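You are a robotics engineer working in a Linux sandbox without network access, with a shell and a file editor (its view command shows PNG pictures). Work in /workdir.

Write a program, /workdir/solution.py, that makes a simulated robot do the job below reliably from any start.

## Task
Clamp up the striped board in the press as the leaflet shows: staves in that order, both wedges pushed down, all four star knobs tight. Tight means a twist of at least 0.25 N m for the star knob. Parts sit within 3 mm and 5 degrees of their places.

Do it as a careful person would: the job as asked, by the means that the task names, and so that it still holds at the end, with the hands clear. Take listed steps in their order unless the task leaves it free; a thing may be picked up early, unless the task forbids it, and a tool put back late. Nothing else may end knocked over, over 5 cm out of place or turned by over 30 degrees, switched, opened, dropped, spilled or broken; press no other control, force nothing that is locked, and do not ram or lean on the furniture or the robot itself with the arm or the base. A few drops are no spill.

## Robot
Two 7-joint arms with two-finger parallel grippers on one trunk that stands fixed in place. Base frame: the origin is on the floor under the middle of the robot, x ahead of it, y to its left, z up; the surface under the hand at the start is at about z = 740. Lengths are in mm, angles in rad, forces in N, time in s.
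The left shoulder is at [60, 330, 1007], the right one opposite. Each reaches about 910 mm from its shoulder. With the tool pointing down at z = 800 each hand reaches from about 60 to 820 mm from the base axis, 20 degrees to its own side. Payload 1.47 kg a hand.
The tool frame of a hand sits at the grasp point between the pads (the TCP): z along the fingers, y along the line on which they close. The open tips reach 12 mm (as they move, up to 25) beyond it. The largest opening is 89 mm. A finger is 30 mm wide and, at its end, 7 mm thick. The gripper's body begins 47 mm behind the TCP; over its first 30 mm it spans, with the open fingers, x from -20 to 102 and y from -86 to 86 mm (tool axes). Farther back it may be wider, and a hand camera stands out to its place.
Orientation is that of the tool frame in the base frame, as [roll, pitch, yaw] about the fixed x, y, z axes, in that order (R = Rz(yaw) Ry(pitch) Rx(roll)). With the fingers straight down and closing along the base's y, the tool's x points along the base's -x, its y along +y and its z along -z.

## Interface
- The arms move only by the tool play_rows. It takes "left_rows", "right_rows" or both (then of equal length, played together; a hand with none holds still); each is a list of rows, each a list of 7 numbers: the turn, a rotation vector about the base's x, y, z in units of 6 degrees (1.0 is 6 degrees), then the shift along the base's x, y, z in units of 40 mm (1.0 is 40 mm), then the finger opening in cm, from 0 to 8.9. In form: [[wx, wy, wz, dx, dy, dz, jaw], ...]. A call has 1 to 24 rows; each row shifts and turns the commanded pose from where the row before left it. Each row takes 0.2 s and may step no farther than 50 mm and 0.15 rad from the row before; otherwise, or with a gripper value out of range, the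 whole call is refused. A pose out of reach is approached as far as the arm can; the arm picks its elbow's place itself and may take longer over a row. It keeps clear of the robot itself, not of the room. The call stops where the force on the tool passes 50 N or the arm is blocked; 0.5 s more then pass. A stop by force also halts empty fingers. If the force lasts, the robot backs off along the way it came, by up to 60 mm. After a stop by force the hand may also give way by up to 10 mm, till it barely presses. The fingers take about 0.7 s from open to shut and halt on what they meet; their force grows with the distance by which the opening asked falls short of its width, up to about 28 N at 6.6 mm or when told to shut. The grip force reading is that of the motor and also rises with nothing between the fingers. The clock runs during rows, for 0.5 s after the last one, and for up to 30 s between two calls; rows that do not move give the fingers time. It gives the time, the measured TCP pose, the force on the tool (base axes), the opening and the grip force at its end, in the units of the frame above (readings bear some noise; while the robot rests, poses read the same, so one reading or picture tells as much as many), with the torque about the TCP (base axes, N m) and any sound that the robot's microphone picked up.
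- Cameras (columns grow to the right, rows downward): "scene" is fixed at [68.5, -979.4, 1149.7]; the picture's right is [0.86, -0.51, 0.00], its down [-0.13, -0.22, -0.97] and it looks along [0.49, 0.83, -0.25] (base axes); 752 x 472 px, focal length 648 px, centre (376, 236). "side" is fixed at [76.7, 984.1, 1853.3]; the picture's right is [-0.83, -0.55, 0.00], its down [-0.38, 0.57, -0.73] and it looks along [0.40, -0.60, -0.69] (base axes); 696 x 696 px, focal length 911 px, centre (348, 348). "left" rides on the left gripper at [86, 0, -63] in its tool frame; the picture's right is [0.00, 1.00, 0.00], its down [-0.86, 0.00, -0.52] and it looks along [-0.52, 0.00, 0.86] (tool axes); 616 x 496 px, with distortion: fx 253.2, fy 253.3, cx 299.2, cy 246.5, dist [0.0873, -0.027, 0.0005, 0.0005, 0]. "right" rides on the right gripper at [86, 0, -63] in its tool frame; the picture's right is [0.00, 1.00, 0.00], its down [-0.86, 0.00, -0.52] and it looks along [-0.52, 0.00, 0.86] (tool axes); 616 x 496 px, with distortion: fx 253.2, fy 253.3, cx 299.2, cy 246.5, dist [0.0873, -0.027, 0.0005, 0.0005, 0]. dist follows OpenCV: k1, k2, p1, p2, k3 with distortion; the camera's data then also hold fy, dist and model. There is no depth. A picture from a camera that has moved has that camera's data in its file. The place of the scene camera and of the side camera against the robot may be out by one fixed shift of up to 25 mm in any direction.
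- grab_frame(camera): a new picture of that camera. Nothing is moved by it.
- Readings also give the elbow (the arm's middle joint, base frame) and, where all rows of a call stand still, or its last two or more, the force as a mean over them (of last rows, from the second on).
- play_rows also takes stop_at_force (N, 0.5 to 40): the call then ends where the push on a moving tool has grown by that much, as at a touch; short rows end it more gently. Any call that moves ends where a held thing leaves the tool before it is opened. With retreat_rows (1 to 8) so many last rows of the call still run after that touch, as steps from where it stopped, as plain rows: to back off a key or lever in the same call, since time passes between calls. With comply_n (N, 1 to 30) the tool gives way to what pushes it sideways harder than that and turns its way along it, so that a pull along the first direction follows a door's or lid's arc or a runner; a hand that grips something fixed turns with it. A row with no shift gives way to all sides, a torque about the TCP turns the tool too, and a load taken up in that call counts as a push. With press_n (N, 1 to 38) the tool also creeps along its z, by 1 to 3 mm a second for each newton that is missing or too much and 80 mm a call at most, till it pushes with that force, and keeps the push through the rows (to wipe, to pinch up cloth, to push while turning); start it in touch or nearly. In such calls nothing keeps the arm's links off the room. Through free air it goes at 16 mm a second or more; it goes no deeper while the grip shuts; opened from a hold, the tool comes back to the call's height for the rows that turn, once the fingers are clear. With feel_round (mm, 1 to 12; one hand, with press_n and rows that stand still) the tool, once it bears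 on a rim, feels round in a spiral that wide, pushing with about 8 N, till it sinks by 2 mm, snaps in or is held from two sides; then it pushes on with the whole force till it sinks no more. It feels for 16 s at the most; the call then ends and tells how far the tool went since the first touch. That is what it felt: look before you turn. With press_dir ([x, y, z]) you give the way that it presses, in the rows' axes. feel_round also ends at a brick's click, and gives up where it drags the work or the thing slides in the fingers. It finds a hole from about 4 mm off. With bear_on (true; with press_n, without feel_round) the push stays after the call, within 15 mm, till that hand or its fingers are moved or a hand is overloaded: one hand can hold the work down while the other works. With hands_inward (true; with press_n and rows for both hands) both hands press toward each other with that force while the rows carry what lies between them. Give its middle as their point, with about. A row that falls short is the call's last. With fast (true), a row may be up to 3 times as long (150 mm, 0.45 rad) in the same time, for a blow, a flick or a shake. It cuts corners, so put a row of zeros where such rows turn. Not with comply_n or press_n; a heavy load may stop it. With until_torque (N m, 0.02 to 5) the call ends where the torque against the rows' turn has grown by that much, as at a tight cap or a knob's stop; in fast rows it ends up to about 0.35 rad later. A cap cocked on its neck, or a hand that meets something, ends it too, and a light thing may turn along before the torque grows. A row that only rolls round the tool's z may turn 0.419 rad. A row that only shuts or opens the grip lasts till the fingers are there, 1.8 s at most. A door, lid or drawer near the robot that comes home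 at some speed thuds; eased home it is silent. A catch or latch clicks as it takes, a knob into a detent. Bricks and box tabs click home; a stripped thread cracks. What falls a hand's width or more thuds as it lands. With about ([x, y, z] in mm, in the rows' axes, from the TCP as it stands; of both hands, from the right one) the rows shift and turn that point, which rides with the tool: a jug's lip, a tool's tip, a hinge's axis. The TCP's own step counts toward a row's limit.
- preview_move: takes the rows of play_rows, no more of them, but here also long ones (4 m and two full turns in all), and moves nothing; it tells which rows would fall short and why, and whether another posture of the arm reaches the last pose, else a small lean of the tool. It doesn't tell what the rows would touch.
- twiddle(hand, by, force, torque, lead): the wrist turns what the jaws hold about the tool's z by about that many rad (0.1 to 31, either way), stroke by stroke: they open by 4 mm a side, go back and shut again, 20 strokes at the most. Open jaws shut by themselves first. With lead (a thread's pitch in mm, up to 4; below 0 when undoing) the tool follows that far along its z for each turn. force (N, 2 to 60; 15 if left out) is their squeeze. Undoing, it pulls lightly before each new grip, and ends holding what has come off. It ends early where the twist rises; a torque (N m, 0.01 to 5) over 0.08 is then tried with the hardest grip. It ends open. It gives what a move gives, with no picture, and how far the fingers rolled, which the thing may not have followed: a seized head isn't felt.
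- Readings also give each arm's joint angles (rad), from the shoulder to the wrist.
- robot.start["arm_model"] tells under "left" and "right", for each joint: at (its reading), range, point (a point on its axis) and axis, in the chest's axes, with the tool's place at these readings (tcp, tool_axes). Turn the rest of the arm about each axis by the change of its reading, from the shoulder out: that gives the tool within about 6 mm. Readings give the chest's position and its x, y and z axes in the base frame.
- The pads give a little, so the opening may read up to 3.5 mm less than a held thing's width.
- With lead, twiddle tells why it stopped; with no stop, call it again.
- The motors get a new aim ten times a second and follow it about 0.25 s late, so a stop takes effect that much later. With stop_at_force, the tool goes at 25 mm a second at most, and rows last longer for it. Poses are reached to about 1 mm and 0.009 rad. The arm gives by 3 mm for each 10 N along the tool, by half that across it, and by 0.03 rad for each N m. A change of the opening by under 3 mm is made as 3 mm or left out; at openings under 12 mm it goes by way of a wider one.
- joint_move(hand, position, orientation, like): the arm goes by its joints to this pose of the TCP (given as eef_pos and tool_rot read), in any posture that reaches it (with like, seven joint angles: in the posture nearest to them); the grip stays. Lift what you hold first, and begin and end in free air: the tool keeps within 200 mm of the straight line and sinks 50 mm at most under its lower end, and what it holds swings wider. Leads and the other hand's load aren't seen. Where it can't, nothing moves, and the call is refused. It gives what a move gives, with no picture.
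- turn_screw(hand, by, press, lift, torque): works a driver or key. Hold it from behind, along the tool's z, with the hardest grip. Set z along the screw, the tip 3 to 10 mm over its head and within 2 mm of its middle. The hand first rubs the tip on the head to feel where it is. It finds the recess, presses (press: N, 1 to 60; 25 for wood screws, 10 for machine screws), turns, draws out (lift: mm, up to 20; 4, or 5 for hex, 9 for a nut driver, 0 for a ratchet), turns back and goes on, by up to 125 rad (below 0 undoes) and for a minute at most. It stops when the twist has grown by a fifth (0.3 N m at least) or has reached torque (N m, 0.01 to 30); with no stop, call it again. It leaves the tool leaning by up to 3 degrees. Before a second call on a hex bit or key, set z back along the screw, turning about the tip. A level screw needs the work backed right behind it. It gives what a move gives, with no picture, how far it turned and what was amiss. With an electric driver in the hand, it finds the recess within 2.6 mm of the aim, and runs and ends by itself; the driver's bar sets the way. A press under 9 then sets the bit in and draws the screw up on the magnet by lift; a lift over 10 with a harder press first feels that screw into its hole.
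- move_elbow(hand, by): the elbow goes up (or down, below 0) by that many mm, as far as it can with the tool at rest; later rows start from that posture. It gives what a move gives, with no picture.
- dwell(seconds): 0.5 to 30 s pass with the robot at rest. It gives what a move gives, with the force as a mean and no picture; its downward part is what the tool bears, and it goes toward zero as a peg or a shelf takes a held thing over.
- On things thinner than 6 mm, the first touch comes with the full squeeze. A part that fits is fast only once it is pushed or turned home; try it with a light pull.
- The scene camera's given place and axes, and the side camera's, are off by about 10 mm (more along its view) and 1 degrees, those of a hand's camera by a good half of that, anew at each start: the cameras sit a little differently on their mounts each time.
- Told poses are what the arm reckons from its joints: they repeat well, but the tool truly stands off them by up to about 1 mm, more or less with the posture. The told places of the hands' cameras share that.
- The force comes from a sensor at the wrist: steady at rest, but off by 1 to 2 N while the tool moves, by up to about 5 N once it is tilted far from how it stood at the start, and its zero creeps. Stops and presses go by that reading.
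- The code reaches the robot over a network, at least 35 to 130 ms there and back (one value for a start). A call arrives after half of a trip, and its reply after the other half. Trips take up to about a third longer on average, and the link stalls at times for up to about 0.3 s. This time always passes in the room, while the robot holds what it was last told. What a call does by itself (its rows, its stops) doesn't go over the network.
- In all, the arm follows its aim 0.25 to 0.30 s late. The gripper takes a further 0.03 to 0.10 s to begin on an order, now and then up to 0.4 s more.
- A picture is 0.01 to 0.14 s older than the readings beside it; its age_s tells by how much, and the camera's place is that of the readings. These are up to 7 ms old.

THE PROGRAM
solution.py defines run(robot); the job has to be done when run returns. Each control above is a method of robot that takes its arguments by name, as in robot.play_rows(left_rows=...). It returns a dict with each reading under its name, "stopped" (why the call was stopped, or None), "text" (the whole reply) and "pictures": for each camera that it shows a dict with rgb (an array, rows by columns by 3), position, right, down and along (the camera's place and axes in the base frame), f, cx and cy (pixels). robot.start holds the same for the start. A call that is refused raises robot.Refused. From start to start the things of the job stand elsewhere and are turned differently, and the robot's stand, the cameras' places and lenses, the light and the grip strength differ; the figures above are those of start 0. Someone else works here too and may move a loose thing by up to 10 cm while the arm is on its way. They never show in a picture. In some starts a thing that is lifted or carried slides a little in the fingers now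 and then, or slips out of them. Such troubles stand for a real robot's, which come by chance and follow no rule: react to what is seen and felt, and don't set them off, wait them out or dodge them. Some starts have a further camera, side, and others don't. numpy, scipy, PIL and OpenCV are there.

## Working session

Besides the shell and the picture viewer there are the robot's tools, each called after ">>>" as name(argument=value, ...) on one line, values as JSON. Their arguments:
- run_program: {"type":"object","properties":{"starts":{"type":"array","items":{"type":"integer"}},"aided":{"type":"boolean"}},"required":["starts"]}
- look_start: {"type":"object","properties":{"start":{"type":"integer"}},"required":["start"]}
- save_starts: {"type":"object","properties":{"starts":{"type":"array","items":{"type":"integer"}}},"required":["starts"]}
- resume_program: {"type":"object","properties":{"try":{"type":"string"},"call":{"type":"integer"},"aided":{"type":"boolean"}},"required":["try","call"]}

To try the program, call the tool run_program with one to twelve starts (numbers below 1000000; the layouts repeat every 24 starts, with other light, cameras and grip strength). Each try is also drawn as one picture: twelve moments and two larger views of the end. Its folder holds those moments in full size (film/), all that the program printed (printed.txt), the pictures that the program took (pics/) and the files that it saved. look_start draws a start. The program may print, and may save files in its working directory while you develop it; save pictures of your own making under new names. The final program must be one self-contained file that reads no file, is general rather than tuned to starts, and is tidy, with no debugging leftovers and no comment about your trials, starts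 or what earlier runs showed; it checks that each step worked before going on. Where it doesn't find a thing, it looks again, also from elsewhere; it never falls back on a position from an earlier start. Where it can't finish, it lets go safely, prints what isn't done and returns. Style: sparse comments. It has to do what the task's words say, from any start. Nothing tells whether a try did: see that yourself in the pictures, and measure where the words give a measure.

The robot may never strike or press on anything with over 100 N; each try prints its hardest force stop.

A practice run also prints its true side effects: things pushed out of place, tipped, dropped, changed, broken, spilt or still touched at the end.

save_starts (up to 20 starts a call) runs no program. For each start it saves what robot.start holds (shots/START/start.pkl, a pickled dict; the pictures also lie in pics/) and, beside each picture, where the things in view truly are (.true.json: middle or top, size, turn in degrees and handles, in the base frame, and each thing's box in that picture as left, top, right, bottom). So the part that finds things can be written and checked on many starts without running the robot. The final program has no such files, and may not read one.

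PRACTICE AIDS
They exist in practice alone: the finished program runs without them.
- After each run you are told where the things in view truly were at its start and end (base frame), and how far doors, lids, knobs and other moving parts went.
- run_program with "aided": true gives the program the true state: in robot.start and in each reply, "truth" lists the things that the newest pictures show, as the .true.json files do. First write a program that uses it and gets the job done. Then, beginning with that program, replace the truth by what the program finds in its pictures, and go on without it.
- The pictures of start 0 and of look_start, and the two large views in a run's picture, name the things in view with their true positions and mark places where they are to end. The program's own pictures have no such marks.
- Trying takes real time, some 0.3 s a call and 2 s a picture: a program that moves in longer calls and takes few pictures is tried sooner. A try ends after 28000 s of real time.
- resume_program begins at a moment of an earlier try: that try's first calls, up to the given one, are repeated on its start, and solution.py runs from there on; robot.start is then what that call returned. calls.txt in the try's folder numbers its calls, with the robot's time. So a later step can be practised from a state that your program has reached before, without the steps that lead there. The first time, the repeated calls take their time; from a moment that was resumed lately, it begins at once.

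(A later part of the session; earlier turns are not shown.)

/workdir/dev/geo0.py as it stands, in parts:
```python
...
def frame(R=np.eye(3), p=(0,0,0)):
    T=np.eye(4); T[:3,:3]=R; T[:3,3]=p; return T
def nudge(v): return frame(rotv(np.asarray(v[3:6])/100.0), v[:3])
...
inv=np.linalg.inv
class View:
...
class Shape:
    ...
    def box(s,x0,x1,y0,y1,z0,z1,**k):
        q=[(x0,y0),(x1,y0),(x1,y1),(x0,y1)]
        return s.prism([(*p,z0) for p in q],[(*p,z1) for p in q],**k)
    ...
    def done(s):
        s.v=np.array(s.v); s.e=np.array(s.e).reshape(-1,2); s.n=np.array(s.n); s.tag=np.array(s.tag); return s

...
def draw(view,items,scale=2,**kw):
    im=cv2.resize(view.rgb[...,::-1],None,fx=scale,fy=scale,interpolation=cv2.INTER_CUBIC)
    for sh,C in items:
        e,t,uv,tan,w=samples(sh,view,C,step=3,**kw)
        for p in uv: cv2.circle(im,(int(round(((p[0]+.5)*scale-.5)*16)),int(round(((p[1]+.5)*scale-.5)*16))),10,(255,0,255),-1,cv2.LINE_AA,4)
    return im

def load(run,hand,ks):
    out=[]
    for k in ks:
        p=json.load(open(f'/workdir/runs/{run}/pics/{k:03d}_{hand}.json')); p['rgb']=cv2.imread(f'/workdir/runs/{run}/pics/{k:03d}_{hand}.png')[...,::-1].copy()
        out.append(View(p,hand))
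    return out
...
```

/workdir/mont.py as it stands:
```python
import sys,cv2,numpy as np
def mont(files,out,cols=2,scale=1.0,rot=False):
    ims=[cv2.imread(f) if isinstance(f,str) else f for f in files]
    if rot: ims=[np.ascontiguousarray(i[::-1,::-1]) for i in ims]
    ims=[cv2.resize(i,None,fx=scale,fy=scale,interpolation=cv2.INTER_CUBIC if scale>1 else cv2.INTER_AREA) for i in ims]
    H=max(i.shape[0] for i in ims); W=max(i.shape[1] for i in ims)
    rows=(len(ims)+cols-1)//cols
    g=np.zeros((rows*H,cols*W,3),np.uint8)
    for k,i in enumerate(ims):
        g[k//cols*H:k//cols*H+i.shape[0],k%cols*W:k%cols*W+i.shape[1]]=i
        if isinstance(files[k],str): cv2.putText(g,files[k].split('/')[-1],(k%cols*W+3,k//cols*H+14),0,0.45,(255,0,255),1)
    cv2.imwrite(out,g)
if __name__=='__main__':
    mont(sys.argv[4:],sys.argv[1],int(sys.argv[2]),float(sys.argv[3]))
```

```bash
cd /workdir; cat dev/m_press.py; echo -------; cat dev/m_col.py; echo ------; cat dev/m_parts*.py | head -150
```

```text
from geo0 import *
import sys; sys.path.insert(0,'/workdir'); from mont import mont
L=load('003_start2','left',(2,4,6,9,11,14,16,18,20,23,25,27)); R=load('005_start2','right',(3,6,8,10,13,15,17,20,22,25,27,29,32,34))
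fmask(L); fmask(R); R=R[6:13]
views=L+R
D=dict(bz=16,fz=38,rz=30,kz=38,fx=30,Y=135,ri=112,rx=-140,bx=-205,ky=42,kw=19.5,ki=13,kb=-205,kf=-174,kt=-165,sy=95,sb=15,sf=-185,sz=77,sr=4,sx=-190,scr=3.5,fsx=15,bsx=-193,bsy=123)
names=list(D)
def press(d):
    s=Shape(); g=lambda k:d[k]
    s.box(g('bx'),g('fx'),-g('Y'),g('Y'),0,g('bz')); s.box(0,g('fx'),-g('Y'),g('Y'),g('bz'),g('fz'))
    for q in (-1,1):
        s.box(g('rx'),0,q*g('ri'),q*g('Y'),g('bz'),g('rz'))
        c=q*g('ky'); s.box(g('kb'),g('kf'),c-g('ki'),c+g('ki'),g('bz'),g('kz'))
        for p in (-1,1): s.box(g('kb'),g('kt'),c+p*g('ki'),c+p*g('kw'),g('bz'),g('kz'))
        s.rod(g('sb'),q*g('sy'),g('sr'),g('fz'),g('sz'),tag='stud'); s.rod(g('sf'),q*g('sy'),g('sr'),g('bz')+7,g('sz'),tag='stud')
        s.ring(g('sx'),c,g('kz'),g('scr')); s.ring(g('fsx'),c,g('fz'),g('scr')); s.ring(g('bsx'),q*g('bsy'),g('bz'),g('scr'))
    return s.done()
cache={}
def mk(free,lens,perview):
    def model(x):
        key=tuple(x[16:16+len(names)]) if free else ()
        if key not in cache: cache[key]=press(dict(zip(names,key)) if free else D)
        sh=cache[key]; P=flat(x[0],x[1],x[2],x[3]/100); o=16+len(names)*free
        M={'left':nudge(x[4:10]),'right':nudge(x[10:16])}
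        kws=[dict(df=x[o+4*(v.hand=='right')],dc=x[o+4*(v.hand=='right')+1:o+4*(v.hand=='right')+3],dk=x[o+4*(v.hand=='right')+3]/100) if lens else {} for v in views]
        o+=8*lens
        return [(sh,[inv((frame(p=x[o+3*i:o+3*i+3]) if perview else np.eye(4))@v.told@M[v.hand])@P for i,v in enumerate(views)])],kws
    return model
x=np.r_[732,46,740,0,np.zeros(12)]; pr=np.r_[50,50,.01,10,[5]*3,[1]*3,[5]*3,[1]*3]
x,sd,_=fit(mk(0,0,0),x,views,pr,(16,16,12,12,9,9,6,6,4),True); print(x)
x=np.r_[x,[D[k] for k in names]]; pr=np.r_[pr,[3]*len(names)]
x,sd,_=fit(mk(1,0,0),x,views,pr,(8,6,6,4,4,3,2,2),True); print(x[:16]); print({k:round(v,2) for k,v in zip(names,x[16:].tolist())})
x=np.r_[x,np.zeros(8+3*len(views))]; pr=np.r_[pr,[3]*8,[0.1]*(3*len(views))]
x,sd,_=fit(mk(1,1,1),x,views,pr,(3,2,2,2),True); print(x[:16]); print({k:round(v,2) for k,v in zip(names,x[16:].tolist())}); o=16+len(names); print(x[o:o+8],sd[o:o+8]); print(x[o+8:].reshape(-1,3).T)
pickle.dump(x,open('press_fit.pkl','wb'))
parts,kws=mk(1,1,1)(x)
mont([draw(views[i],[(parts[0][0],parts[0][1][i])],**kws[i]) for i in (8,11)],'/workdir/tmp/m.png',1)
-------
from geo0 import *
import sys,os; sys.path.insert(0,'/workdir'); from mont import mont
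def press():
    s=Shape()
    s.box(-208,30,-135,135,0,18); s.box(0,30,-135,135,18,36)
    for q in (-1,1):
        s.box(-142,0,q*112,q*135,18,30); c=q*42; s.box(-204,-172,c-13,c+13,18,38)
        for p in (-1,1): s.box(-204,-163.6,c+p*13,c+p*20,18,38)
    return s.done()
PR=press()
def ortho(v,T,img,z,cell=2,box=(250,1000,-550,700)):
    gx,gy=np.meshgrid(np.arange(box[0],box[1],cell),np.arange(box[2],box[3],cell),indexing='ij')
    Xc=apply(inv(T),np.c_[gx.ravel(),gy.ravel(),np.full(gx.size,z)]); uv=v.pix(Xc).astype(np.float32); uv[(Xc[:,2]<10)|(np.hypot(Xc[:,0],Xc[:,1])>1.65*Xc[:,2])]=-99
    return cv2.remap(img,uv[:,0].reshape(gx.shape),uv[:,1].reshape(gx.shape),cv2.INTER_LINEAR,borderValue=0)
rows=[]
for s in range(24):
    st=pickle.load(open(f'../shots/{s}/start.pkl','rb')); out=[]
    th={}
    for f in glob.glob(f'../shots/{s}/pics/*.true.json'):
        for t in json.load(open(f))['things']: th[(t['name'],tuple(t['centre']))]=t
    things=[t for t in th.values() if any(w in t['name'] for w in ('stave','wedge','clamping','knob')) and abs(t['centre'][1])<700]
    shp=[(Shape().box(-t['size'][0]/2,t['size'][0]/2,-t['size'][1]/2,t['size'][1]/2,0,t['size'][2]).done(),flat(*t['centre'][:2],t['foot_top_z'][0],np.radians(t['yaw']))) for t in things]
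    for cam in ('left','right','side'):
        v=View(st['pictures'][cam],cam)
        v.mask=cv2.dilate((v.img.max(2)<45).astype(np.uint8),np.ones((5,5))) if cam!='side' else np.zeros(v.img.shape[:2],np.uint8)
        if cam!='side': v.mask[:300]=0
        use=[i for i,t in enumerate(things) if 'knob' not in t['name'] and 'wedge' not in t['name']]
        def model(x): C=inv(v.told@nudge(x)); return [(shp[i][0],[C@shp[i][1]]) for i in use],[{}]
        x0=np.zeros(6)
        # init from true boxes
        tb=[t for t in json.load(open(f'../shots/{s}/pics/000_{cam}.true.json'))['things'] if 'box' in t and 'knob' in t['name'] or 'box' in t and ('stave' in t['name'] or 'bar' in t['name']) and abs(t['centre'][1])<700]
        if len(tb)<3: continue
        def bres(x):
            C=inv(v.told@nudge(x)); r=[]
            for t in tb:
                k=[i for i,u in enumerate(things) if u['centre']==t['centre']]
                if not k: continue
                uv=v.pix(apply(C@shp[k[0]][1],shp[k[0]][0].v)); r+=list(np.r_[uv.min(0),uv.max(0)]-t['box'])
            return np.r_[r,x/8]
        from scipy.optimize import least_squares
        x=least_squares(bres,x0,loss='cauchy').x
        try: x,sd,obs=fit(model,x,[v],[8,8,8,1,1,1],(4,3,2))
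        except Exception as e: continue
        T=v.told@nudge(x); o=ortho(v,T,v.img,740); ok=ortho(v,T,(1-v.mask).astype(np.float32),740)>0.99; ok[:,:50]=0; ok[:,-50:]=0; ok[300:]=0
        tab=np.median(o[ok],0)
        def col(P,X):
            uv=v.pix(apply(inv(T)@P,X)); H,W=v.mask.shape
            if (uv<2).any() or (uv>[W-3,H-3]).any(): return None
            u=np.round(uv).astype(int)
            if v.mask[u[:,1],u[:,0]].any(): return None
            return np.median(v.img[u[:,1],u[:,0]],0)
        if cam!='side':
          for t,(sh,P) in zip(things,shp):
            a=np.array(t['size'])/2; X=np.random.uniform(-0.6,0.6,(40,3))*a; X[:,2]=t['size'][2]
            if 'knob' in t['name']: an=np.random.uniform(0,7,40); X[:,0]=12*np.cos(an); X[:,1]=12*np.sin(an)
            c=col(P,X)
            if c is not None: rows.append((t['name'],s,cam,c,tab))
        o=ortho(v,T,v.img/tab.astype(np.float32),773); F=np.clip(o[...,0]-o[...,2],0,0.6)
        tp=np.zeros((135,151),np.float32); cv2.rectangle(tp,(8,112),(142,126),1,-1); cv2.rectangle(tp,(8,41),(19,112),1,-1); cv2.rectangle(tp,(131,41),(142,112),1,-1)
        for c in (54,96): cv2.rectangle(tp,(c-10,10),(c+10,27),1,-1)
        r=cv2.matchTemplate(F,tp,cv2.TM_CCOEFF); i,j=np.unravel_index(r.argmax(),r.shape); px,py=250+2*(i+112),-550+2*(j+75)
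        if r.max()>600:
            xx,sd,obs=fit(lambda q:([(PR,[inv(T)@flat(q[0],q[1],740,q[2]/100)])],[{}]),[px,py,0],[v],[20,20,10],(4,3,2)); out.append((cam,xx.round(1).tolist(),int(r.max())))
            if cam!='side':
              P=flat(xx[0],xx[1],740,xx[2]/100)
              for n,X in (('rail',np.c_[np.linspace(-130,-10,30),np.full(30,123),np.full(30,30)]),('rail',np.c_[np.linspace(-130,-10,30),np.full(30,-123),np.full(30,30)]),('plate',np.c_[np.linspace(-150,-30,30),np.zeros(30),np.full(30,18)])):
                c=col(P,X)
                if c is not None: rows.append((n,s,cam,c,tab))
    print(s,out)
pickle.dump(rows,open('cols.pkl','wb'))
for n in sorted(set(r[0] for r in rows)):
    q=np.array([r[3]/r[4] for r in rows if r[0]==n]); f=np.c_[np.log(q[:,0]/q[:,1]),np.log(q[:,2]/q[:,1]),np.log(q.max(1))]
    print(n,len(q),'r/g',np.percentile(f[:,0],[0,5,50,95,100]),'b/g',np.percentile(f[:,1],[0,5,50,95,100]),'L',np.percentile(f[:,2],[0,5,50,95,100]))
tabs=np.array([r[4] for r in rows]); print('table',tabs.min(0),tabs.max(0),np.percentile(np.log(tabs[:,0]/tabs[:,1]),[0,50,100]),np.percentile(np.log(tabs[:,2]/tabs[:,1]),[0,50,100]))
------
from geo0 import *
import sys; sys.path.insert(0,'/workdir'); from mont import mont
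R=load('005_start2','right',(3,6,8,10,13,15,17,20,22,25,27,29,32,34)); fmask(R); views=R
L=load('003_start2','left',(2,4,6,9,11,14,16,18,20,23,25,27)); fmask(L); views=R+L
D=dict(wt=16,w1=10,w2=10,ww=12,wh=50,v1=10,v2=10,bh=99,br=5,bl=115,bw=15,th=20,tx=112.5,ty=60,kz=42,kR=17,kA=2,kb=30,kr=4,ko=7,ki=40,
 bz=18,fz=36,rz=30,kkz=38,sy=96,sb=15,sf=-184,sz=78,bx=-208)
names=list(D)
def wedge(d,a,b):
    return Shape().prism([(-d['ww'],-d[a],0),(d['ww'],-d[a],0),(d['ww'],d[b],0),(-d['ww'],d[b],0)],[(-d['ww'],-d['wt'],d['wh']),(d['ww'],-d['wt'],d['wh']),(d['ww'],d['wt'],d['wh']),(-d['ww'],d['wt'],d['wh'])]).done()
def bar(d): return Shape().box(-d['bw'],d['bw'],-d['bl'],d['bl'],0,22).ring(0,d['bh'],22,d['br']).ring(0,-d['bh'],22,d['br']).done()
def stave(w): return Shape().box(-110,110,-w/2,w/2,0,22).done()
def knob(d):
    a=np.arange(48)*np.pi/24; r=d['kR']+d['kA']*np.cos(6*a)
    return Shape().loop(np.c_[r*np.cos(a),r*np.sin(a),np.full(48,d['kz'])]).ring(0,0,d['ki'],d['kr']).ring(0,0,d['ki'],d['ko']).done()
def tray(d): return Shape().box(-d['ty'],d['ty'],-d['tx'],d['tx'],0,d['th']).done()
def press(d):
    s=Shape(); g=lambda k:d[k]
    s.box(g('bx'),30,-135,135,0,g('bz')); s.box(0,30,-135,135,g('bz'),g('fz'))
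    for q in (-1,1):
        s.box(-142,0,q*112,q*135,g('bz'),g('rz'))
        c=q*42; s.box(-204,-172,c-13,c+13,g('bz'),g('kkz'))
        for p in (-1,1): s.box(-204,-163.6,c+p*13,c+p*20,g('bz'),g('kkz'))
        s.ring(g('sb'),q*g('sy'),g('sz'),3.8); s.ring(g('sf'),q*g('sy'),g('sz'),3.8)
        s.ring(-190.3,c,g('kkz'),3.8); s.ring(15,c,g('fz'),3.8); s.ring(-196,q*123,g('bz'),4.5)
    return s.done()
O=[('w1',555,-179,-146),('w2',665,-443,-152),('bar',374,-35,135),('bar',716,-176,-90),('knob',671,-293,-93),('knob',668,-363,-93),('knob',741,-296,-93),('knob',738,-366,-93),('tray',657,-328,-93),('s18',399,-179,-175),('s18',658,323,-89),('s30',604,350,-90),('s30',753,361,-69),('s16',516,320,-91),('press',730.2,50,0)]
cache={}; n=len(names)
def model(x):
    key=tuple(x[12:12+n])
    if key not in cache:
        d=dict(zip(names,key)); cache[key]=dict(w1=wedge(d,'w1','w2'),w2=wedge(d,'v1','v2'),bar=bar(d),knob=knob(d),tray=tray(d),s18=stave(18),s30=stave(30),s16=stave(16),press=press(d))
    M={'left':nudge(x[:6]),'right':nudge(x[6:12])}; Ci=[inv(v.told@M[v.hand]) for v in views]; parts=[]
    for i,o in enumerate(O):
        q=x[12+n+3*i:12+n+3*i+3]; P=flat(q[0],q[1],740,np.radians(q[2]))
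        parts.append((cache[key][o[0]],[c@P if np.linalg.norm((c@P)[:3,3])<(330 if o[0]!='press' else 500) else None for c in Ci]))
    return parts,[{}]*len(views)
x=np.r_[4.43,1.32,2.89,0.07,0.42,0.44,-8.26,-3.27,4.41,0.47,-0.46,-0.73,[D[k] for k in names],np.array([o[1:] for o in O]).ravel()]
pr=np.r_[[3,3,3,1,1,1]*2,[3]*n,[2,2,2]*len(O)]
x,sd,_=fit(model,x,views,pr,(6,4,4,3,2,2),True); print(x[:12]); print({k:round(v,2) for k,v in zip(names,x[12:].tolist())})
for i,o in enumerate(O): print(o,x[12+n+3*i:12+n+3*i+3])
parts,kws=model(x)
mont([draw(views[i],[(p[0],p[1][i]) for p in parts if p[1][i] is not None],3)[300:1100,550:1800] for i in (3,4)],'/workdir/tmp/m.png',1)
from geo0 import *
import sys; sys.path.insert(0,'/workdir'); from mont import mont
R=load('005_start2','right',(3,6,8,10,13,15,17,20,22,25,27,29,32,34))+load('006_start2','right',(6,11,15,18,20,24,27)); fmask(R)
L=load('003_start2','left',(2,4,6,9,11,14,16,18,20,23,25,27)); fmask(L); views=R+L
D=dict(wt=16,w1=8,w2=13,ww=12,wh=50,v1=8,v2=13,bh=98,br=4.8,bz=18,fz=36,rz=30,kkz=38,sy=96,sb=15,sf=-182,sz=76,bx=-208,kf=-172,kf0=-171,kt=-163.6,nr=7.5,nz=24,nf=-182,ny=96,sr=3.8)
names=list(D)
def wedge(d,a,b):
    return Shape().prism([(-d['ww'],-d[a],0),(d['ww'],-d[a],0),(d['ww'],d[b],0),(-d['ww'],d[b],0)],[(-d['ww'],-d['wt'],d['wh']),(d['ww'],-d['wt'],d['wh']),(d['ww'],d['wt'],d['wh']),(-d['ww'],d['wt'],d['wh'])]).done()
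def bar(d): return Shape().box(-15,15,-115,115,0,22).ring(0,d['bh'],22,d['br']).ring(0,-d['bh'],22,d['br']).done()
def stave(w): return Shape().box(-110,110,-w/2,w/2,0,22).done()
def tray(d): return Shape().box(-60,60,-112.5,112.5,0,20).done()
def press(d):
    s=Shape(); g=lambda k:d[k]
    s.box(g('bx'),30,-135,135,0,g('bz')); s.box(0,30,-135,135,g('bz'),g('fz'))
    for q in (-1,1):
        s.box(-142,0,q*112,q*135,g('bz'),g('rz'))
        c=q*42
        s.prism([(-204,c-13,g('bz')),(g('kf0'),c-13,g('bz')),(g('kf0'),c+13,g('bz')),(-204,c+13,g('bz'))],[(-204,c-13,g('kkz')),(g('kf'),c-13,g('kkz')),(g('kf'),c+13,g('kkz')),(-204,c+13,g('kkz'))])
        for p in (-1,1): s.box(-204,g('kt'),c+p*13,c+p*20,g('bz'),g('kkz'))
        s.ring(g('sb'),q*g('sy'),g('sz'),g('sr')); s.ring(g('sf'),q*g('sy'),g('sz'),g('sr'))
        s.ring(-190.3,c,g('kkz'),3.8); s.ring(15,c,g('fz'),3.8); s.ring(-196,q*123,g('bz'),4.5)
    return s.done()
O=[('w1',555,-179,-146),('w2',665,-443,-152),('bar',374,-35,135),('bar',716,-176,-90),('tray',657,-328,-93),('s18',399,-179,-175),('s18',658,323,-89),('s30',604,350,-90),('s30',753,361,-69),('s16',516,320,-91),('press',730.2,50,0)]
cache={}; n=len(names)
def model(x):
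    key=tuple(x[12:12+n])
    if key not in cache:
        d=dict(zip(names,key)); cache[key]=dict(w1=wedge(d,'w1','w2'),w2=wedge(d,'v1','v2'),bar=bar(d),tray=tray(d),s18=stave(18),s30=stave(30),s16=stave(16),press=press(d))
    M={'left':nudge(x[:6]),'right':nudge(x[6:12])}; Ci=[inv(v.told@M[v.hand]) for v in views]; parts=[]
    for i,o in enumerate(O):
        q=x[12+n+3*i:12+n+3*i+3]; P=flat(q[0],q[1],740,np.radians(q[2]))
        parts.append((cache[key][o[0]],[c@P if np.linalg.norm((c@P)[:3,3])<(330 if o[0]!='press' else 500) else None for c in Ci]))
    return parts,[{}]*len(views)
x=np.r_[4.17,1,3.79,0.06,0.44,0.46,-7.7,-3.8,5.44,0.55,-0.55,-0.58,[D[k] for k in names],np.array([o[1:] for o in O]).ravel()]
pr=np.r_[[3,3,3,1,1,1]*2,[3]*n,[2,2,2]*len(O)]
x,sd,_=fit(model,x,views,pr,(6,4,4,3,2,2),True); print(x[:12]); print({k:round(v,2) for k,v in zip(names,x[12:].tolist())})
for i,o in enumerate(O): print(o,x[12+n+3*i:12+n+3*i+3])
parts,kws=model(x)
def Z(i,x0,y0,w,h,f): return draw(views[i],[(p[0],p[1][i]) for p in parts if p[1][i] is not None],f)[y0*f:(y0+h)*f,x0*f:(x0+w)*f]
mont([Z(15,260,130,120,125,6),Z(14,260,130,120,125,6),Z(16,230,130,120,125,6),Z(18,265,150,240,140,3),Z(21+8,380,100,120,125,6),Z(21+11,490,230,120,125,6)],'/workdir/tmp/m.png',2)
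```

View /workdir/start0/pics/000_scene.png

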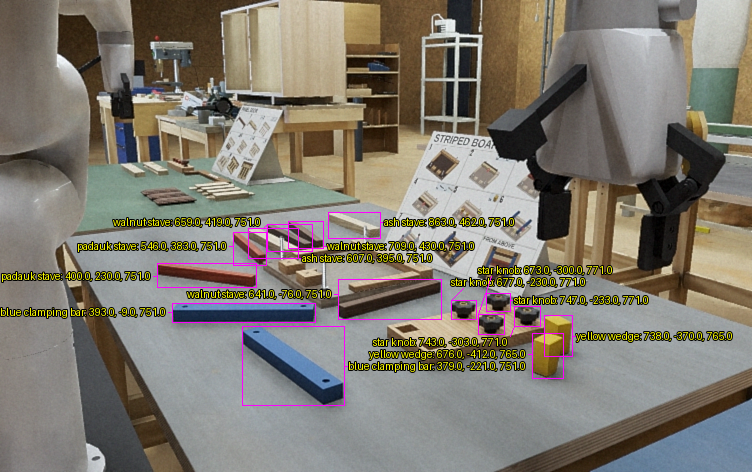

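```bash
cd /workdir; cat > dev/plans.py <<'EOF'
import json,glob,numpy as np,cv2,sys,pickle
sys.path.insert(0,'/workdir'); from mont import mont
PY={**{k:0 for k in (10,12)},**{k:50 for k in (1,2,6,9,13,16,17)},**{k:100 for k in (0,8,11,14,15,18,20,21,23,7)},**{k:150 for k in (3,4,5,19,22)}}
def things(s):
    th={}
    for f in glob.glob(f'/workdir/shots/{s}/pics/*.true.json'):
        for t in json.load(open(f))['things']: th[(t['name'],tuple(t['centre']))]=t
    return list(th.values())
if __name__=='__main__':
  ims=[]
  for s in range(24):
    im=np.full((330,560,3),200,np.uint8); sc=0.42
    pt=lambda x,y:(int(280-(y-100)*sc),int(325-(x-250)*sc))
    px=780 if s==14 else 730; py=PY[s]
    cv2.rectangle(im,pt(px-208,py-135),pt(px+30,py+135),(110,150,180),-1)
    for sh in (330,-330): cv2.circle(im,pt(60,sh),int(715*sc),(0,120,0),1)
    for t in things(s):
        c=t['centre']; a=np.radians(t['yaw']); R=np.array([[np.cos(a),-np.sin(a)],[np.sin(a),np.cos(a)]]); q=np.array([[-1,-1],[1,-1],[1,1],[-1,1]])*np.array(t['size'][:2])/2@R.T+c[:2]
        n=t['name']; col={'wal':(40,60,90),'ash':(235,250,255),'pad':(50,70,200),'blu':(200,110,40),'yel':(0,210,240),'sta':(20,20,20)}.get(n[:3])
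        P=np.array([pt(*p) for p in q])
        if col and abs(c[1])<760: cv2.fillPoly(im,[P],col)
        else: cv2.polylines(im,[P],True,(90,90,90))
        if n[:3]=='yel': cv2.line(im,pt(*c[:2]),pt(*(c[:2]+R[:,1]*45)),(0,0,255),1)
    cv2.putText(im,str(s),(5,20),0,0.7,(0,0,0),2); cv2.rectangle(im,(0,0),(559,329),(0,0,0))
    ims.append(im)
  mont(ims[:12],'/workdir/tmp/plans0.png',3); mont(ims[12:],'/workdir/tmp/plans1.png',3)
  print(sorted(set(t['name'] for s in range(24) for t in things(s) if abs(t['centre'][1])<700)))
EOF
python dev/plans.py
```

```text
['ash stave', 'blue clamping bar', 'knob holder', 'padauk stave', 'star knob', 'walnut stave', 'yellow wedge']
```

View /workdir/tmp/plans0.png

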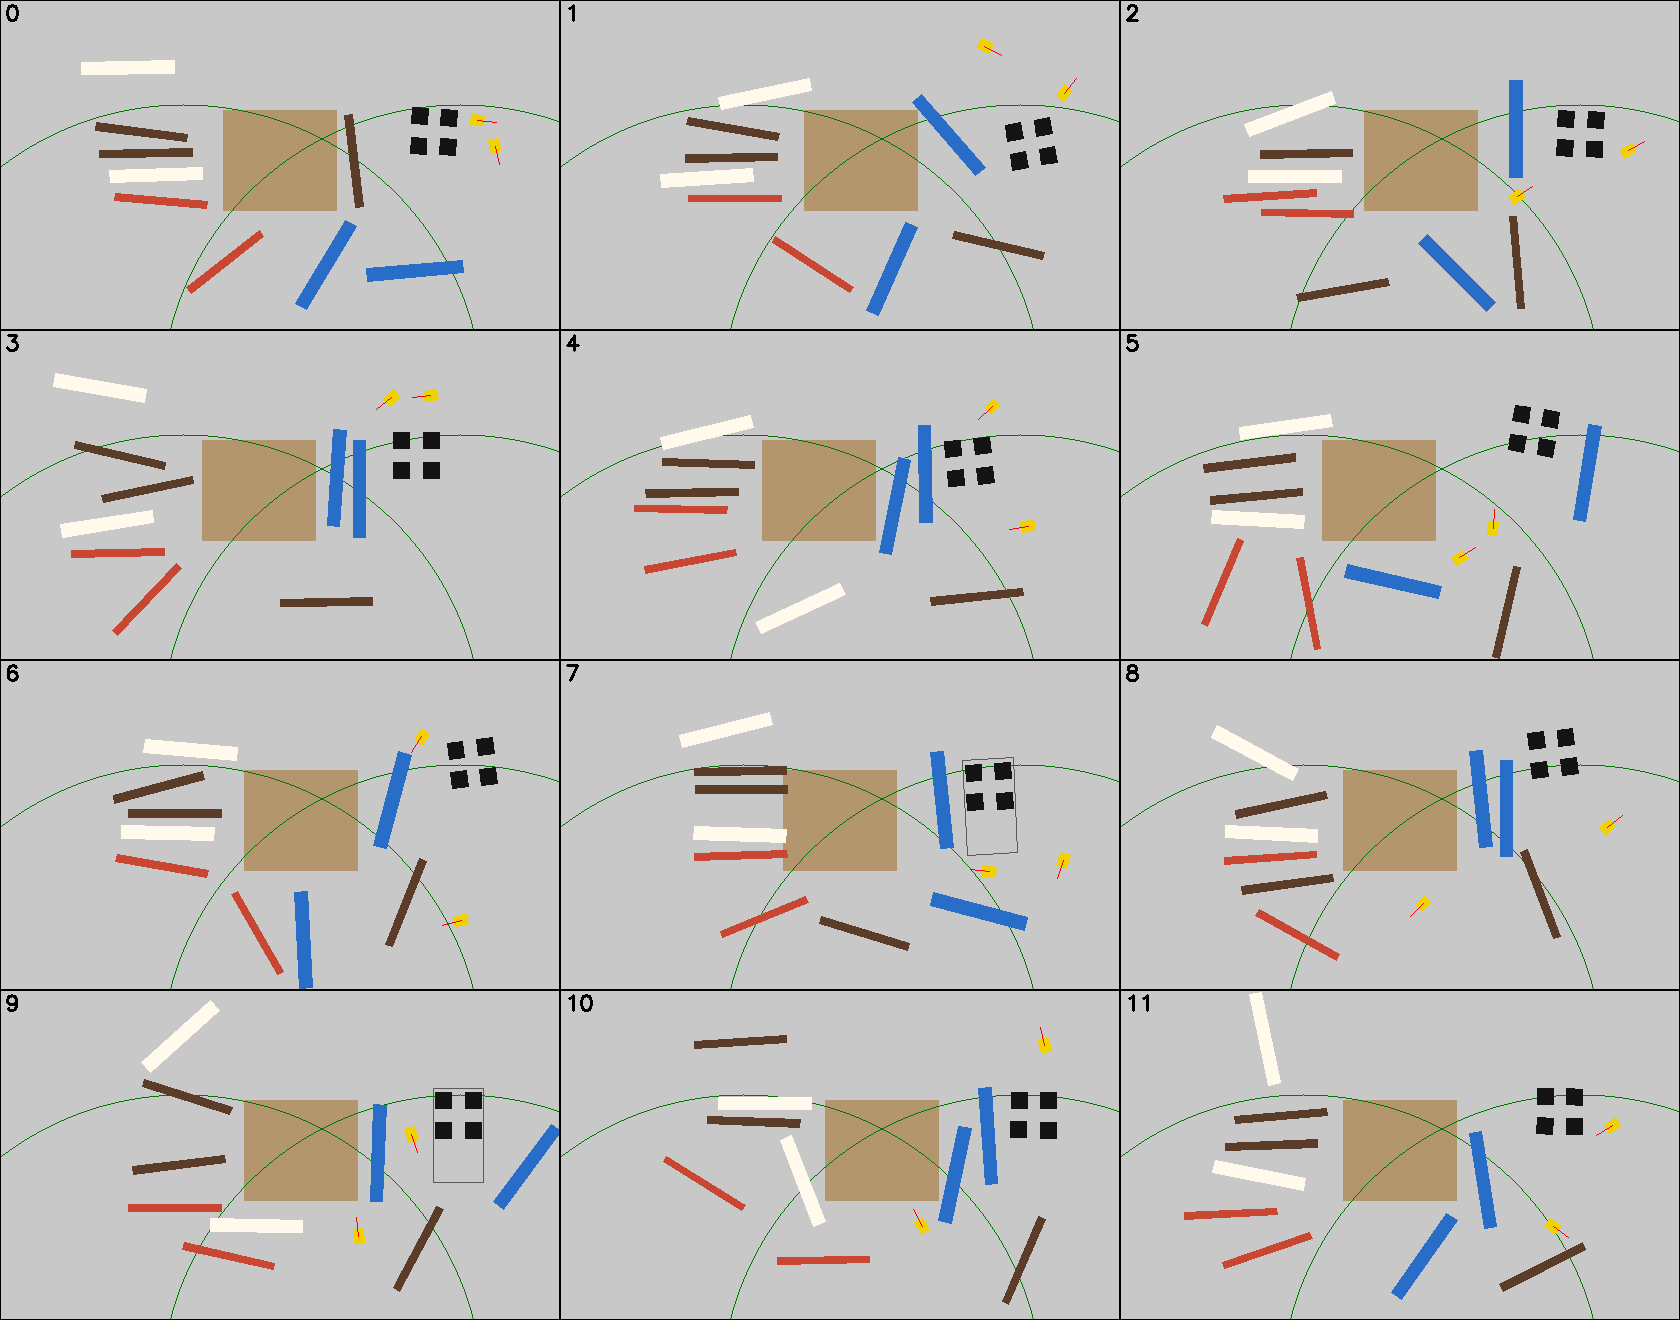

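View /workdir/tmp/plans1.png

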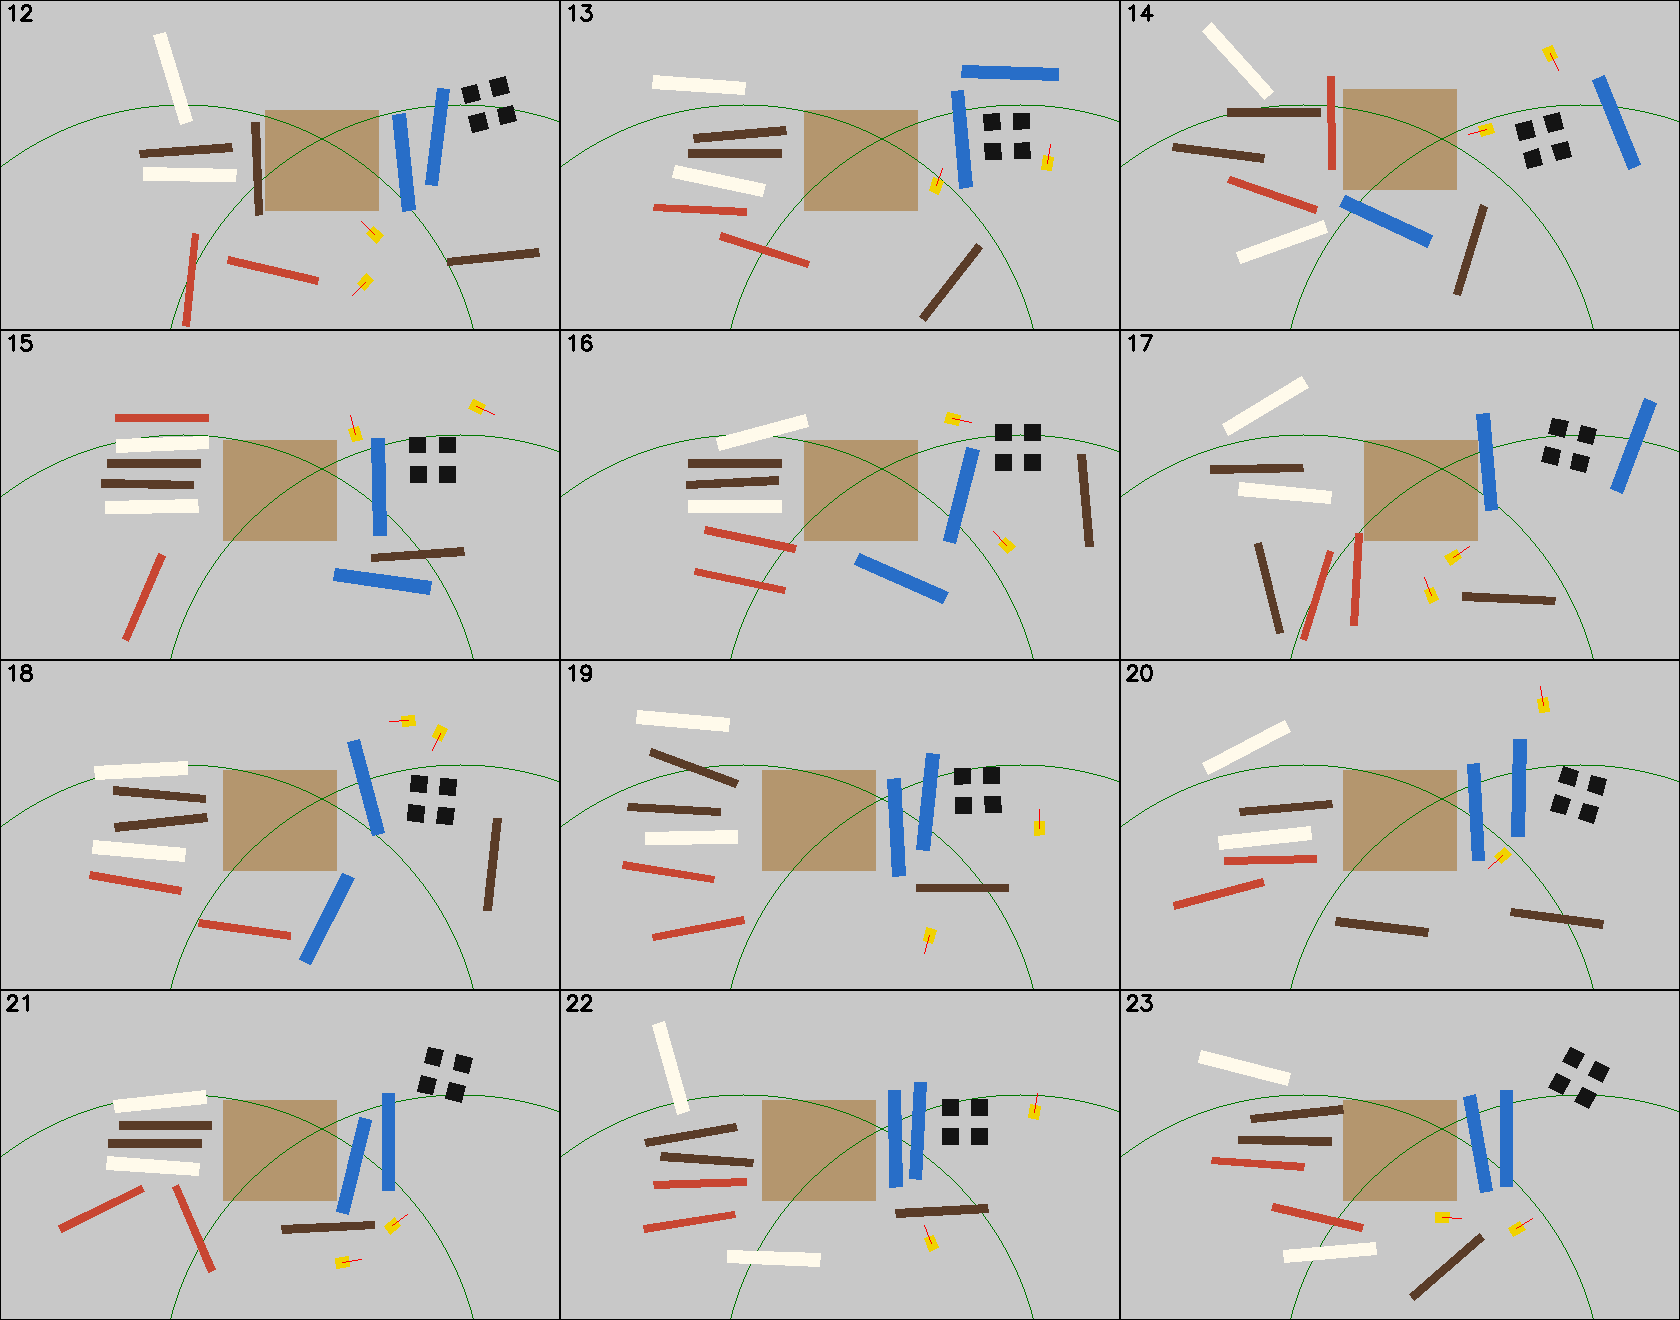

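```bash
cd /workdir; ls runs/005_start2/pics | grep png | tail -16 | tr '\n' ' '; tail -22 runs/005_start2/calls.txt | cut -c1-150; python - <<'EOF'
import sys; sys.path.insert(0,'dev')
from plans import *
print([sorted(set(t['foot_top_z'][0] for t in things(s) if 'stave' in t['name'] and abs(t['centre'][1])<700)) for s in range(24)])
st=pickle.load(open('shots/0/start.pkl','rb')); print(st.keys()); print(st['arm_model']['left'])
EOF
```

```text
013_right.png 015_right.png 017_right.png 020_right.png 022_right.png 025_right.png 027_right.png 029_right.png 032_right.png 034_right.png 042_right.png 048_right.png 054_right.png 060_right.png 066_right.png 072_right.png 53 68.4 s play_rows
54 69.5 s dwell
55 69.6 s grab_frame
56 71.0 s play_rows
57 72.4 s play_rows
58 74.4 s play_rows
59 75.5 s dwell
60 75.6 s grab_frame
61 77.0 s play_rows
62 77.9 s play_rows
63 78.7 s play_rows
64 79.5 s play_rows
65 80.3 s play_rows
66 81.1 s play_rows
67 82.0 s play_rows
68 82.8 s play_rows
69 83.6 s play_rows
70 84.4 s play_rows
71 85.2 s play_rows
72 86.0 s play_rows
73 86.8 s play_rows
74 87.7 s play_rows
[[740.0], [740.0], [740.0], [740.0], [740.0], [740.0], [740.0], [740.0], [740.0], [740.0], [740.0], [740.0], [740.0], [740.0], [740.0], [740.0], [740.0], [740.0], [740.0], [740.0], [740.0], [740.0], [740.0], [740.0]]
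dict_keys(['stopped', 'text', 'time_s', 'left_eef_pos', 'left_tool_rot', 'left_contact_force', 'left_wrist_torque', 'left_finger_gap', 'left_finger_force', 'left_joint angles', 'left_elbow', 'right_eef_pos', 'right_tool_rot', 'right_contact_force', 'right_wrist_torque', 'right_finger_gap', 'right_finger_force', 'right_joint angles', 'right_elbow', 'chest position', 'chest axes', 'pictures', 'arm_model'])
{'at': [-0.66165, -0.26878, -0.11205, 2.08427, -0.03072, 1.32418, 2.37853], 'range': [[-3.05433, 3.05433], [-2.02458, 2.05949], [-3.05433, 3.05433], [-0.05236, 3.15905], [-3.05433, 3.05433], [-1.65806, 3.10669], [-3.05433, 3.05433]], 'point': [[60.0, 330.0, 0.0], [60.0, 330.0, 0.0], [-1.4, 282.2, 282.5], [34.7, 317.7, 296.3], [287.0, 561.9, 288.0], [287.0, 561.9, 288.0], [341.9, 614.4, 191.0]], 'axis': [[0.0, 0.0, -1.0], [-0.6144, 0.789, 0.0], [0.2095, 0.1631, -0.9641], [-0.6957, 0.7178, -0.0297], [-0.7014, -0.6698, 0.2438], [-0.6906, 0.7233, 0.0002], [-0.0001, -0.0004, 1.0]], 'slides': [False, False, False, False, False, False, False], 'tcp': [342.0, 614.5, 41.2], 'tool_axes': [[-1.0, 0.0008, -0.0001], [0.0008, 1.0, 0.0003], [0.0001, 0.0004, -1.0]]}
```

```bash
cd /workdir; python - <<'EOF'
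import cv2,numpy as np
from mont import mont
ims=[]
for k in (42,48,54,60,66,72):
    i=cv2.imread(f'runs/005_start2/pics/{k:03d}_right.png')[250:]; ims.append(((i/255.)**0.55*255).astype(np.uint8))
mont(ims,'tmp/m.png',2,1.3)
EOF
grep -n gap runs/005_start2/printed.txt | tail -50 | awk '{print $1,$(NF-4),$(NF-3),$(NF-2)}' | tr '\n' ';' | cut -c1-1500
```

```text
2:right -1.677] None t;3:right -1.546] None t;5:right -1.564] None t;7:right -0.59] None t;9:right -0.634] None t;11:right 0.384] None t;13:right 1.028] None t;15:right 0.66] None t;17:right -0.752] None t;19:right -2.025] None t;21:right -1.248] None t;23:right -0.431] None t;25:right 0.115] None t;27:right 1.778] None t;29:right -0.089] None t;31:right 0.108] None t;32:right 0.244] None t;33:right tool got t;37:right 0.255] None t;38:right tool got t;42:right 0.267] None t;43:right tool got t;47:right 0.264] None t;48:right tool got t;52:right 0.272] None t;53:right tool got t;57:right 0.258] None t;58:right tool got t;62:right 0.213] None t;63:right 0.197] None t;64:right 0.195] None t;65:right 0.199] None t;66:right 0.195] None t;
```

View /workdir/tmp/m.png

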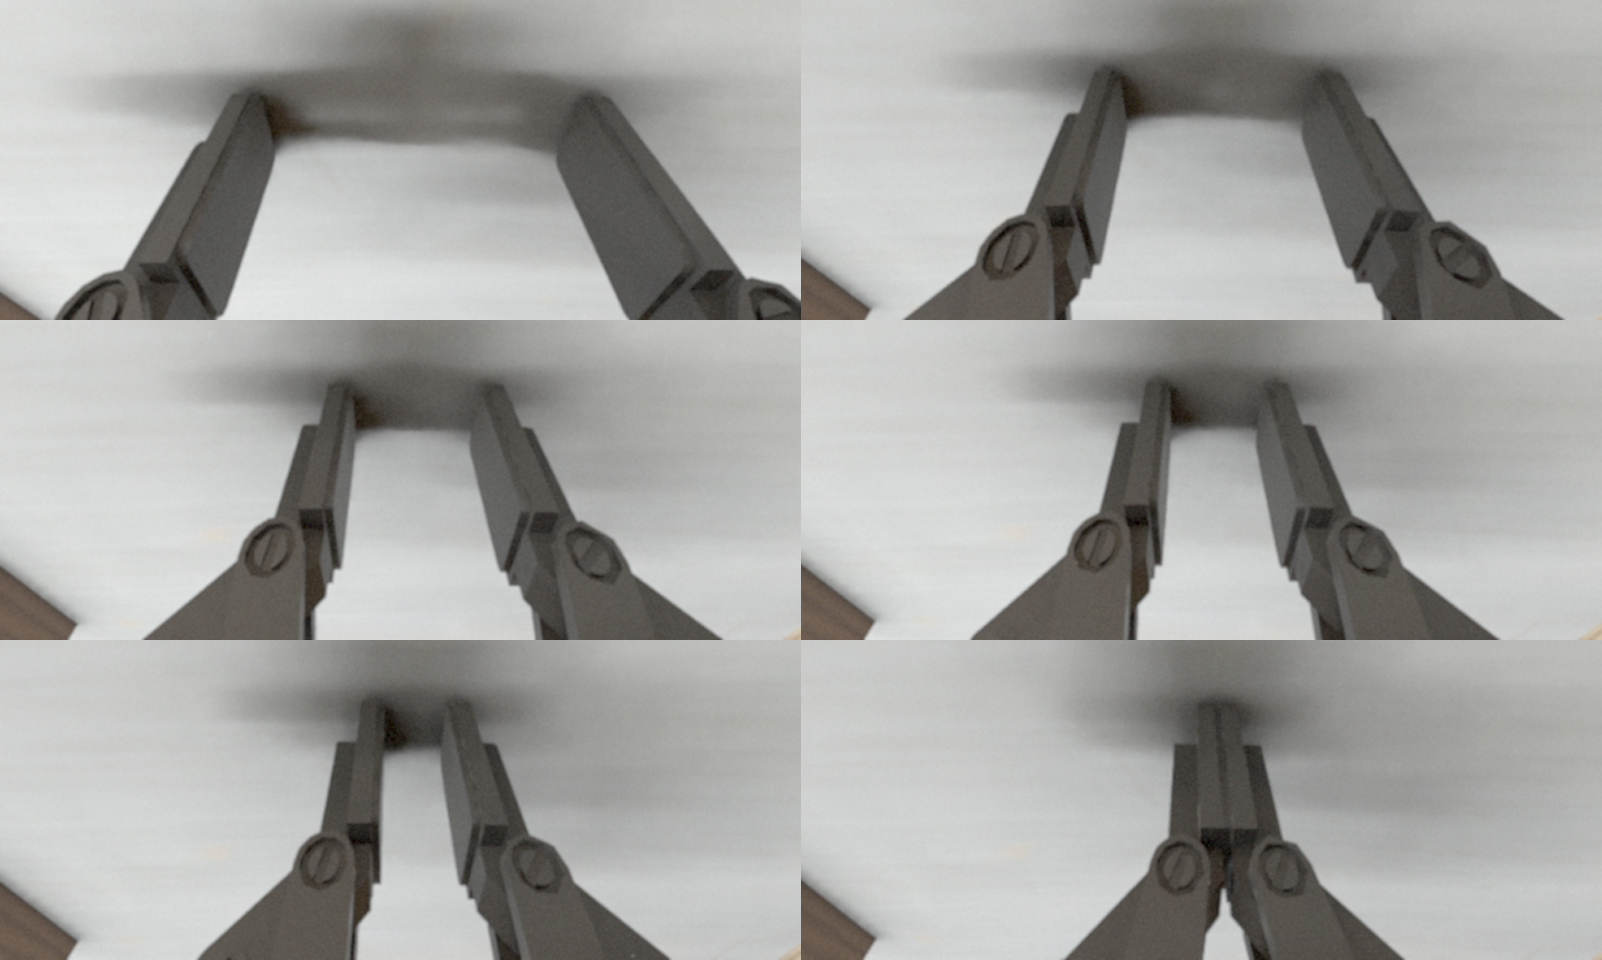

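```bash
cd /workdir; cat > dev/m_fing.py <<'EOF'
from geo0 import *
import sys; sys.path.insert(0,'/workdir'); from mont import mont
V=load('005_start2','right',(42,48,54,60,66,72)); G=(88.8,60,40,30,20,0)
a=np.arctan2(.52,.86); a=np.radians(31)
CAM=frame(np.array([[0,1,0],[-np.cos(a),0,-np.sin(a)],[-np.sin(a),0,np.cos(a)]]).T,(86,0,-63))
M=nudge(np.array([-7.7,-3.8,5.44,0.55,-0.55,-0.58]))
def tip(g): return np.interp(g,[0,20,30,40,60,75,89],[24.5,25,24.9,24,21.1,17.3,12.2])
ims=[]
for v,g in zip(V,G):
    s=Shape(); t=tip(g)
    for q in (-1,1):
        s.box(-15,15,q*g/2,q*(g/2+7),t-46,t); s.box(-9,9,q*(g/2+7),q*(g/2+14),t-46,t-16); s.box(-17,17,q*(g/2+1),q*(g/2+19),t-60,t-42)
    s.done(); v.rgb=((v.rgb/255.)**0.55*255).astype(np.uint8)
    ims.append(draw(v,[(s,inv(CAM@M))],3)[840:,350:1600] if g>50 else draw(v,[(s,inv(CAM@M))],3)[840:,600:1400])
mont([ims[0],ims[1]],'/workdir/tmp/a.png',1,0.75); mont([ims[3],ims[5]],'/workdir/tmp/b.png',1,0.75); mont(['/workdir/tmp/a.png','/workdir/tmp/b.png'],'/workdir/tmp/m.png',2)
st=pickle.load(open('/workdir/shots/0/start.pkl','rb'))
for h in ('left','right'):
    v=View(st['pictures'][h],h); T=frame(Ro.from_euler('xyz',st[h+'_tool_rot']).as_matrix(),st[h+'_eef_pos']); print((inv(T)@v.told).round(4).tolist()); print(st['pictures'][h].keys())
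EOF
cd dev; python m_fing.py
```

```text
[[0.0022, -0.8551, -0.5185, 86.8642], [1.0, 0.0023, 0.0006, 0.4875], [0.0007, -0.5185, 0.8551, -63.313], [0.0, 0.0, 0.0, 1.0]]
dict_keys(['position', 'right', 'down', 'along', 'f', 'cx', 'cy', 'fy', 'dist', 'model', 'age_s', 'rgb'])
[[0.0017, -0.8559, -0.5171, 85.4999], [1.0, 0.0022, -0.0005, 0.151], [0.0015, -0.5171, 0.8559, -62.6003], [0.0, 0.0, 0.0, 1.0]]
dict_keys(['position', 'right', 'down', 'along', 'f', 'cx', 'cy', 'fy', 'dist', 'model', 'age_s', 'rgb'])
```

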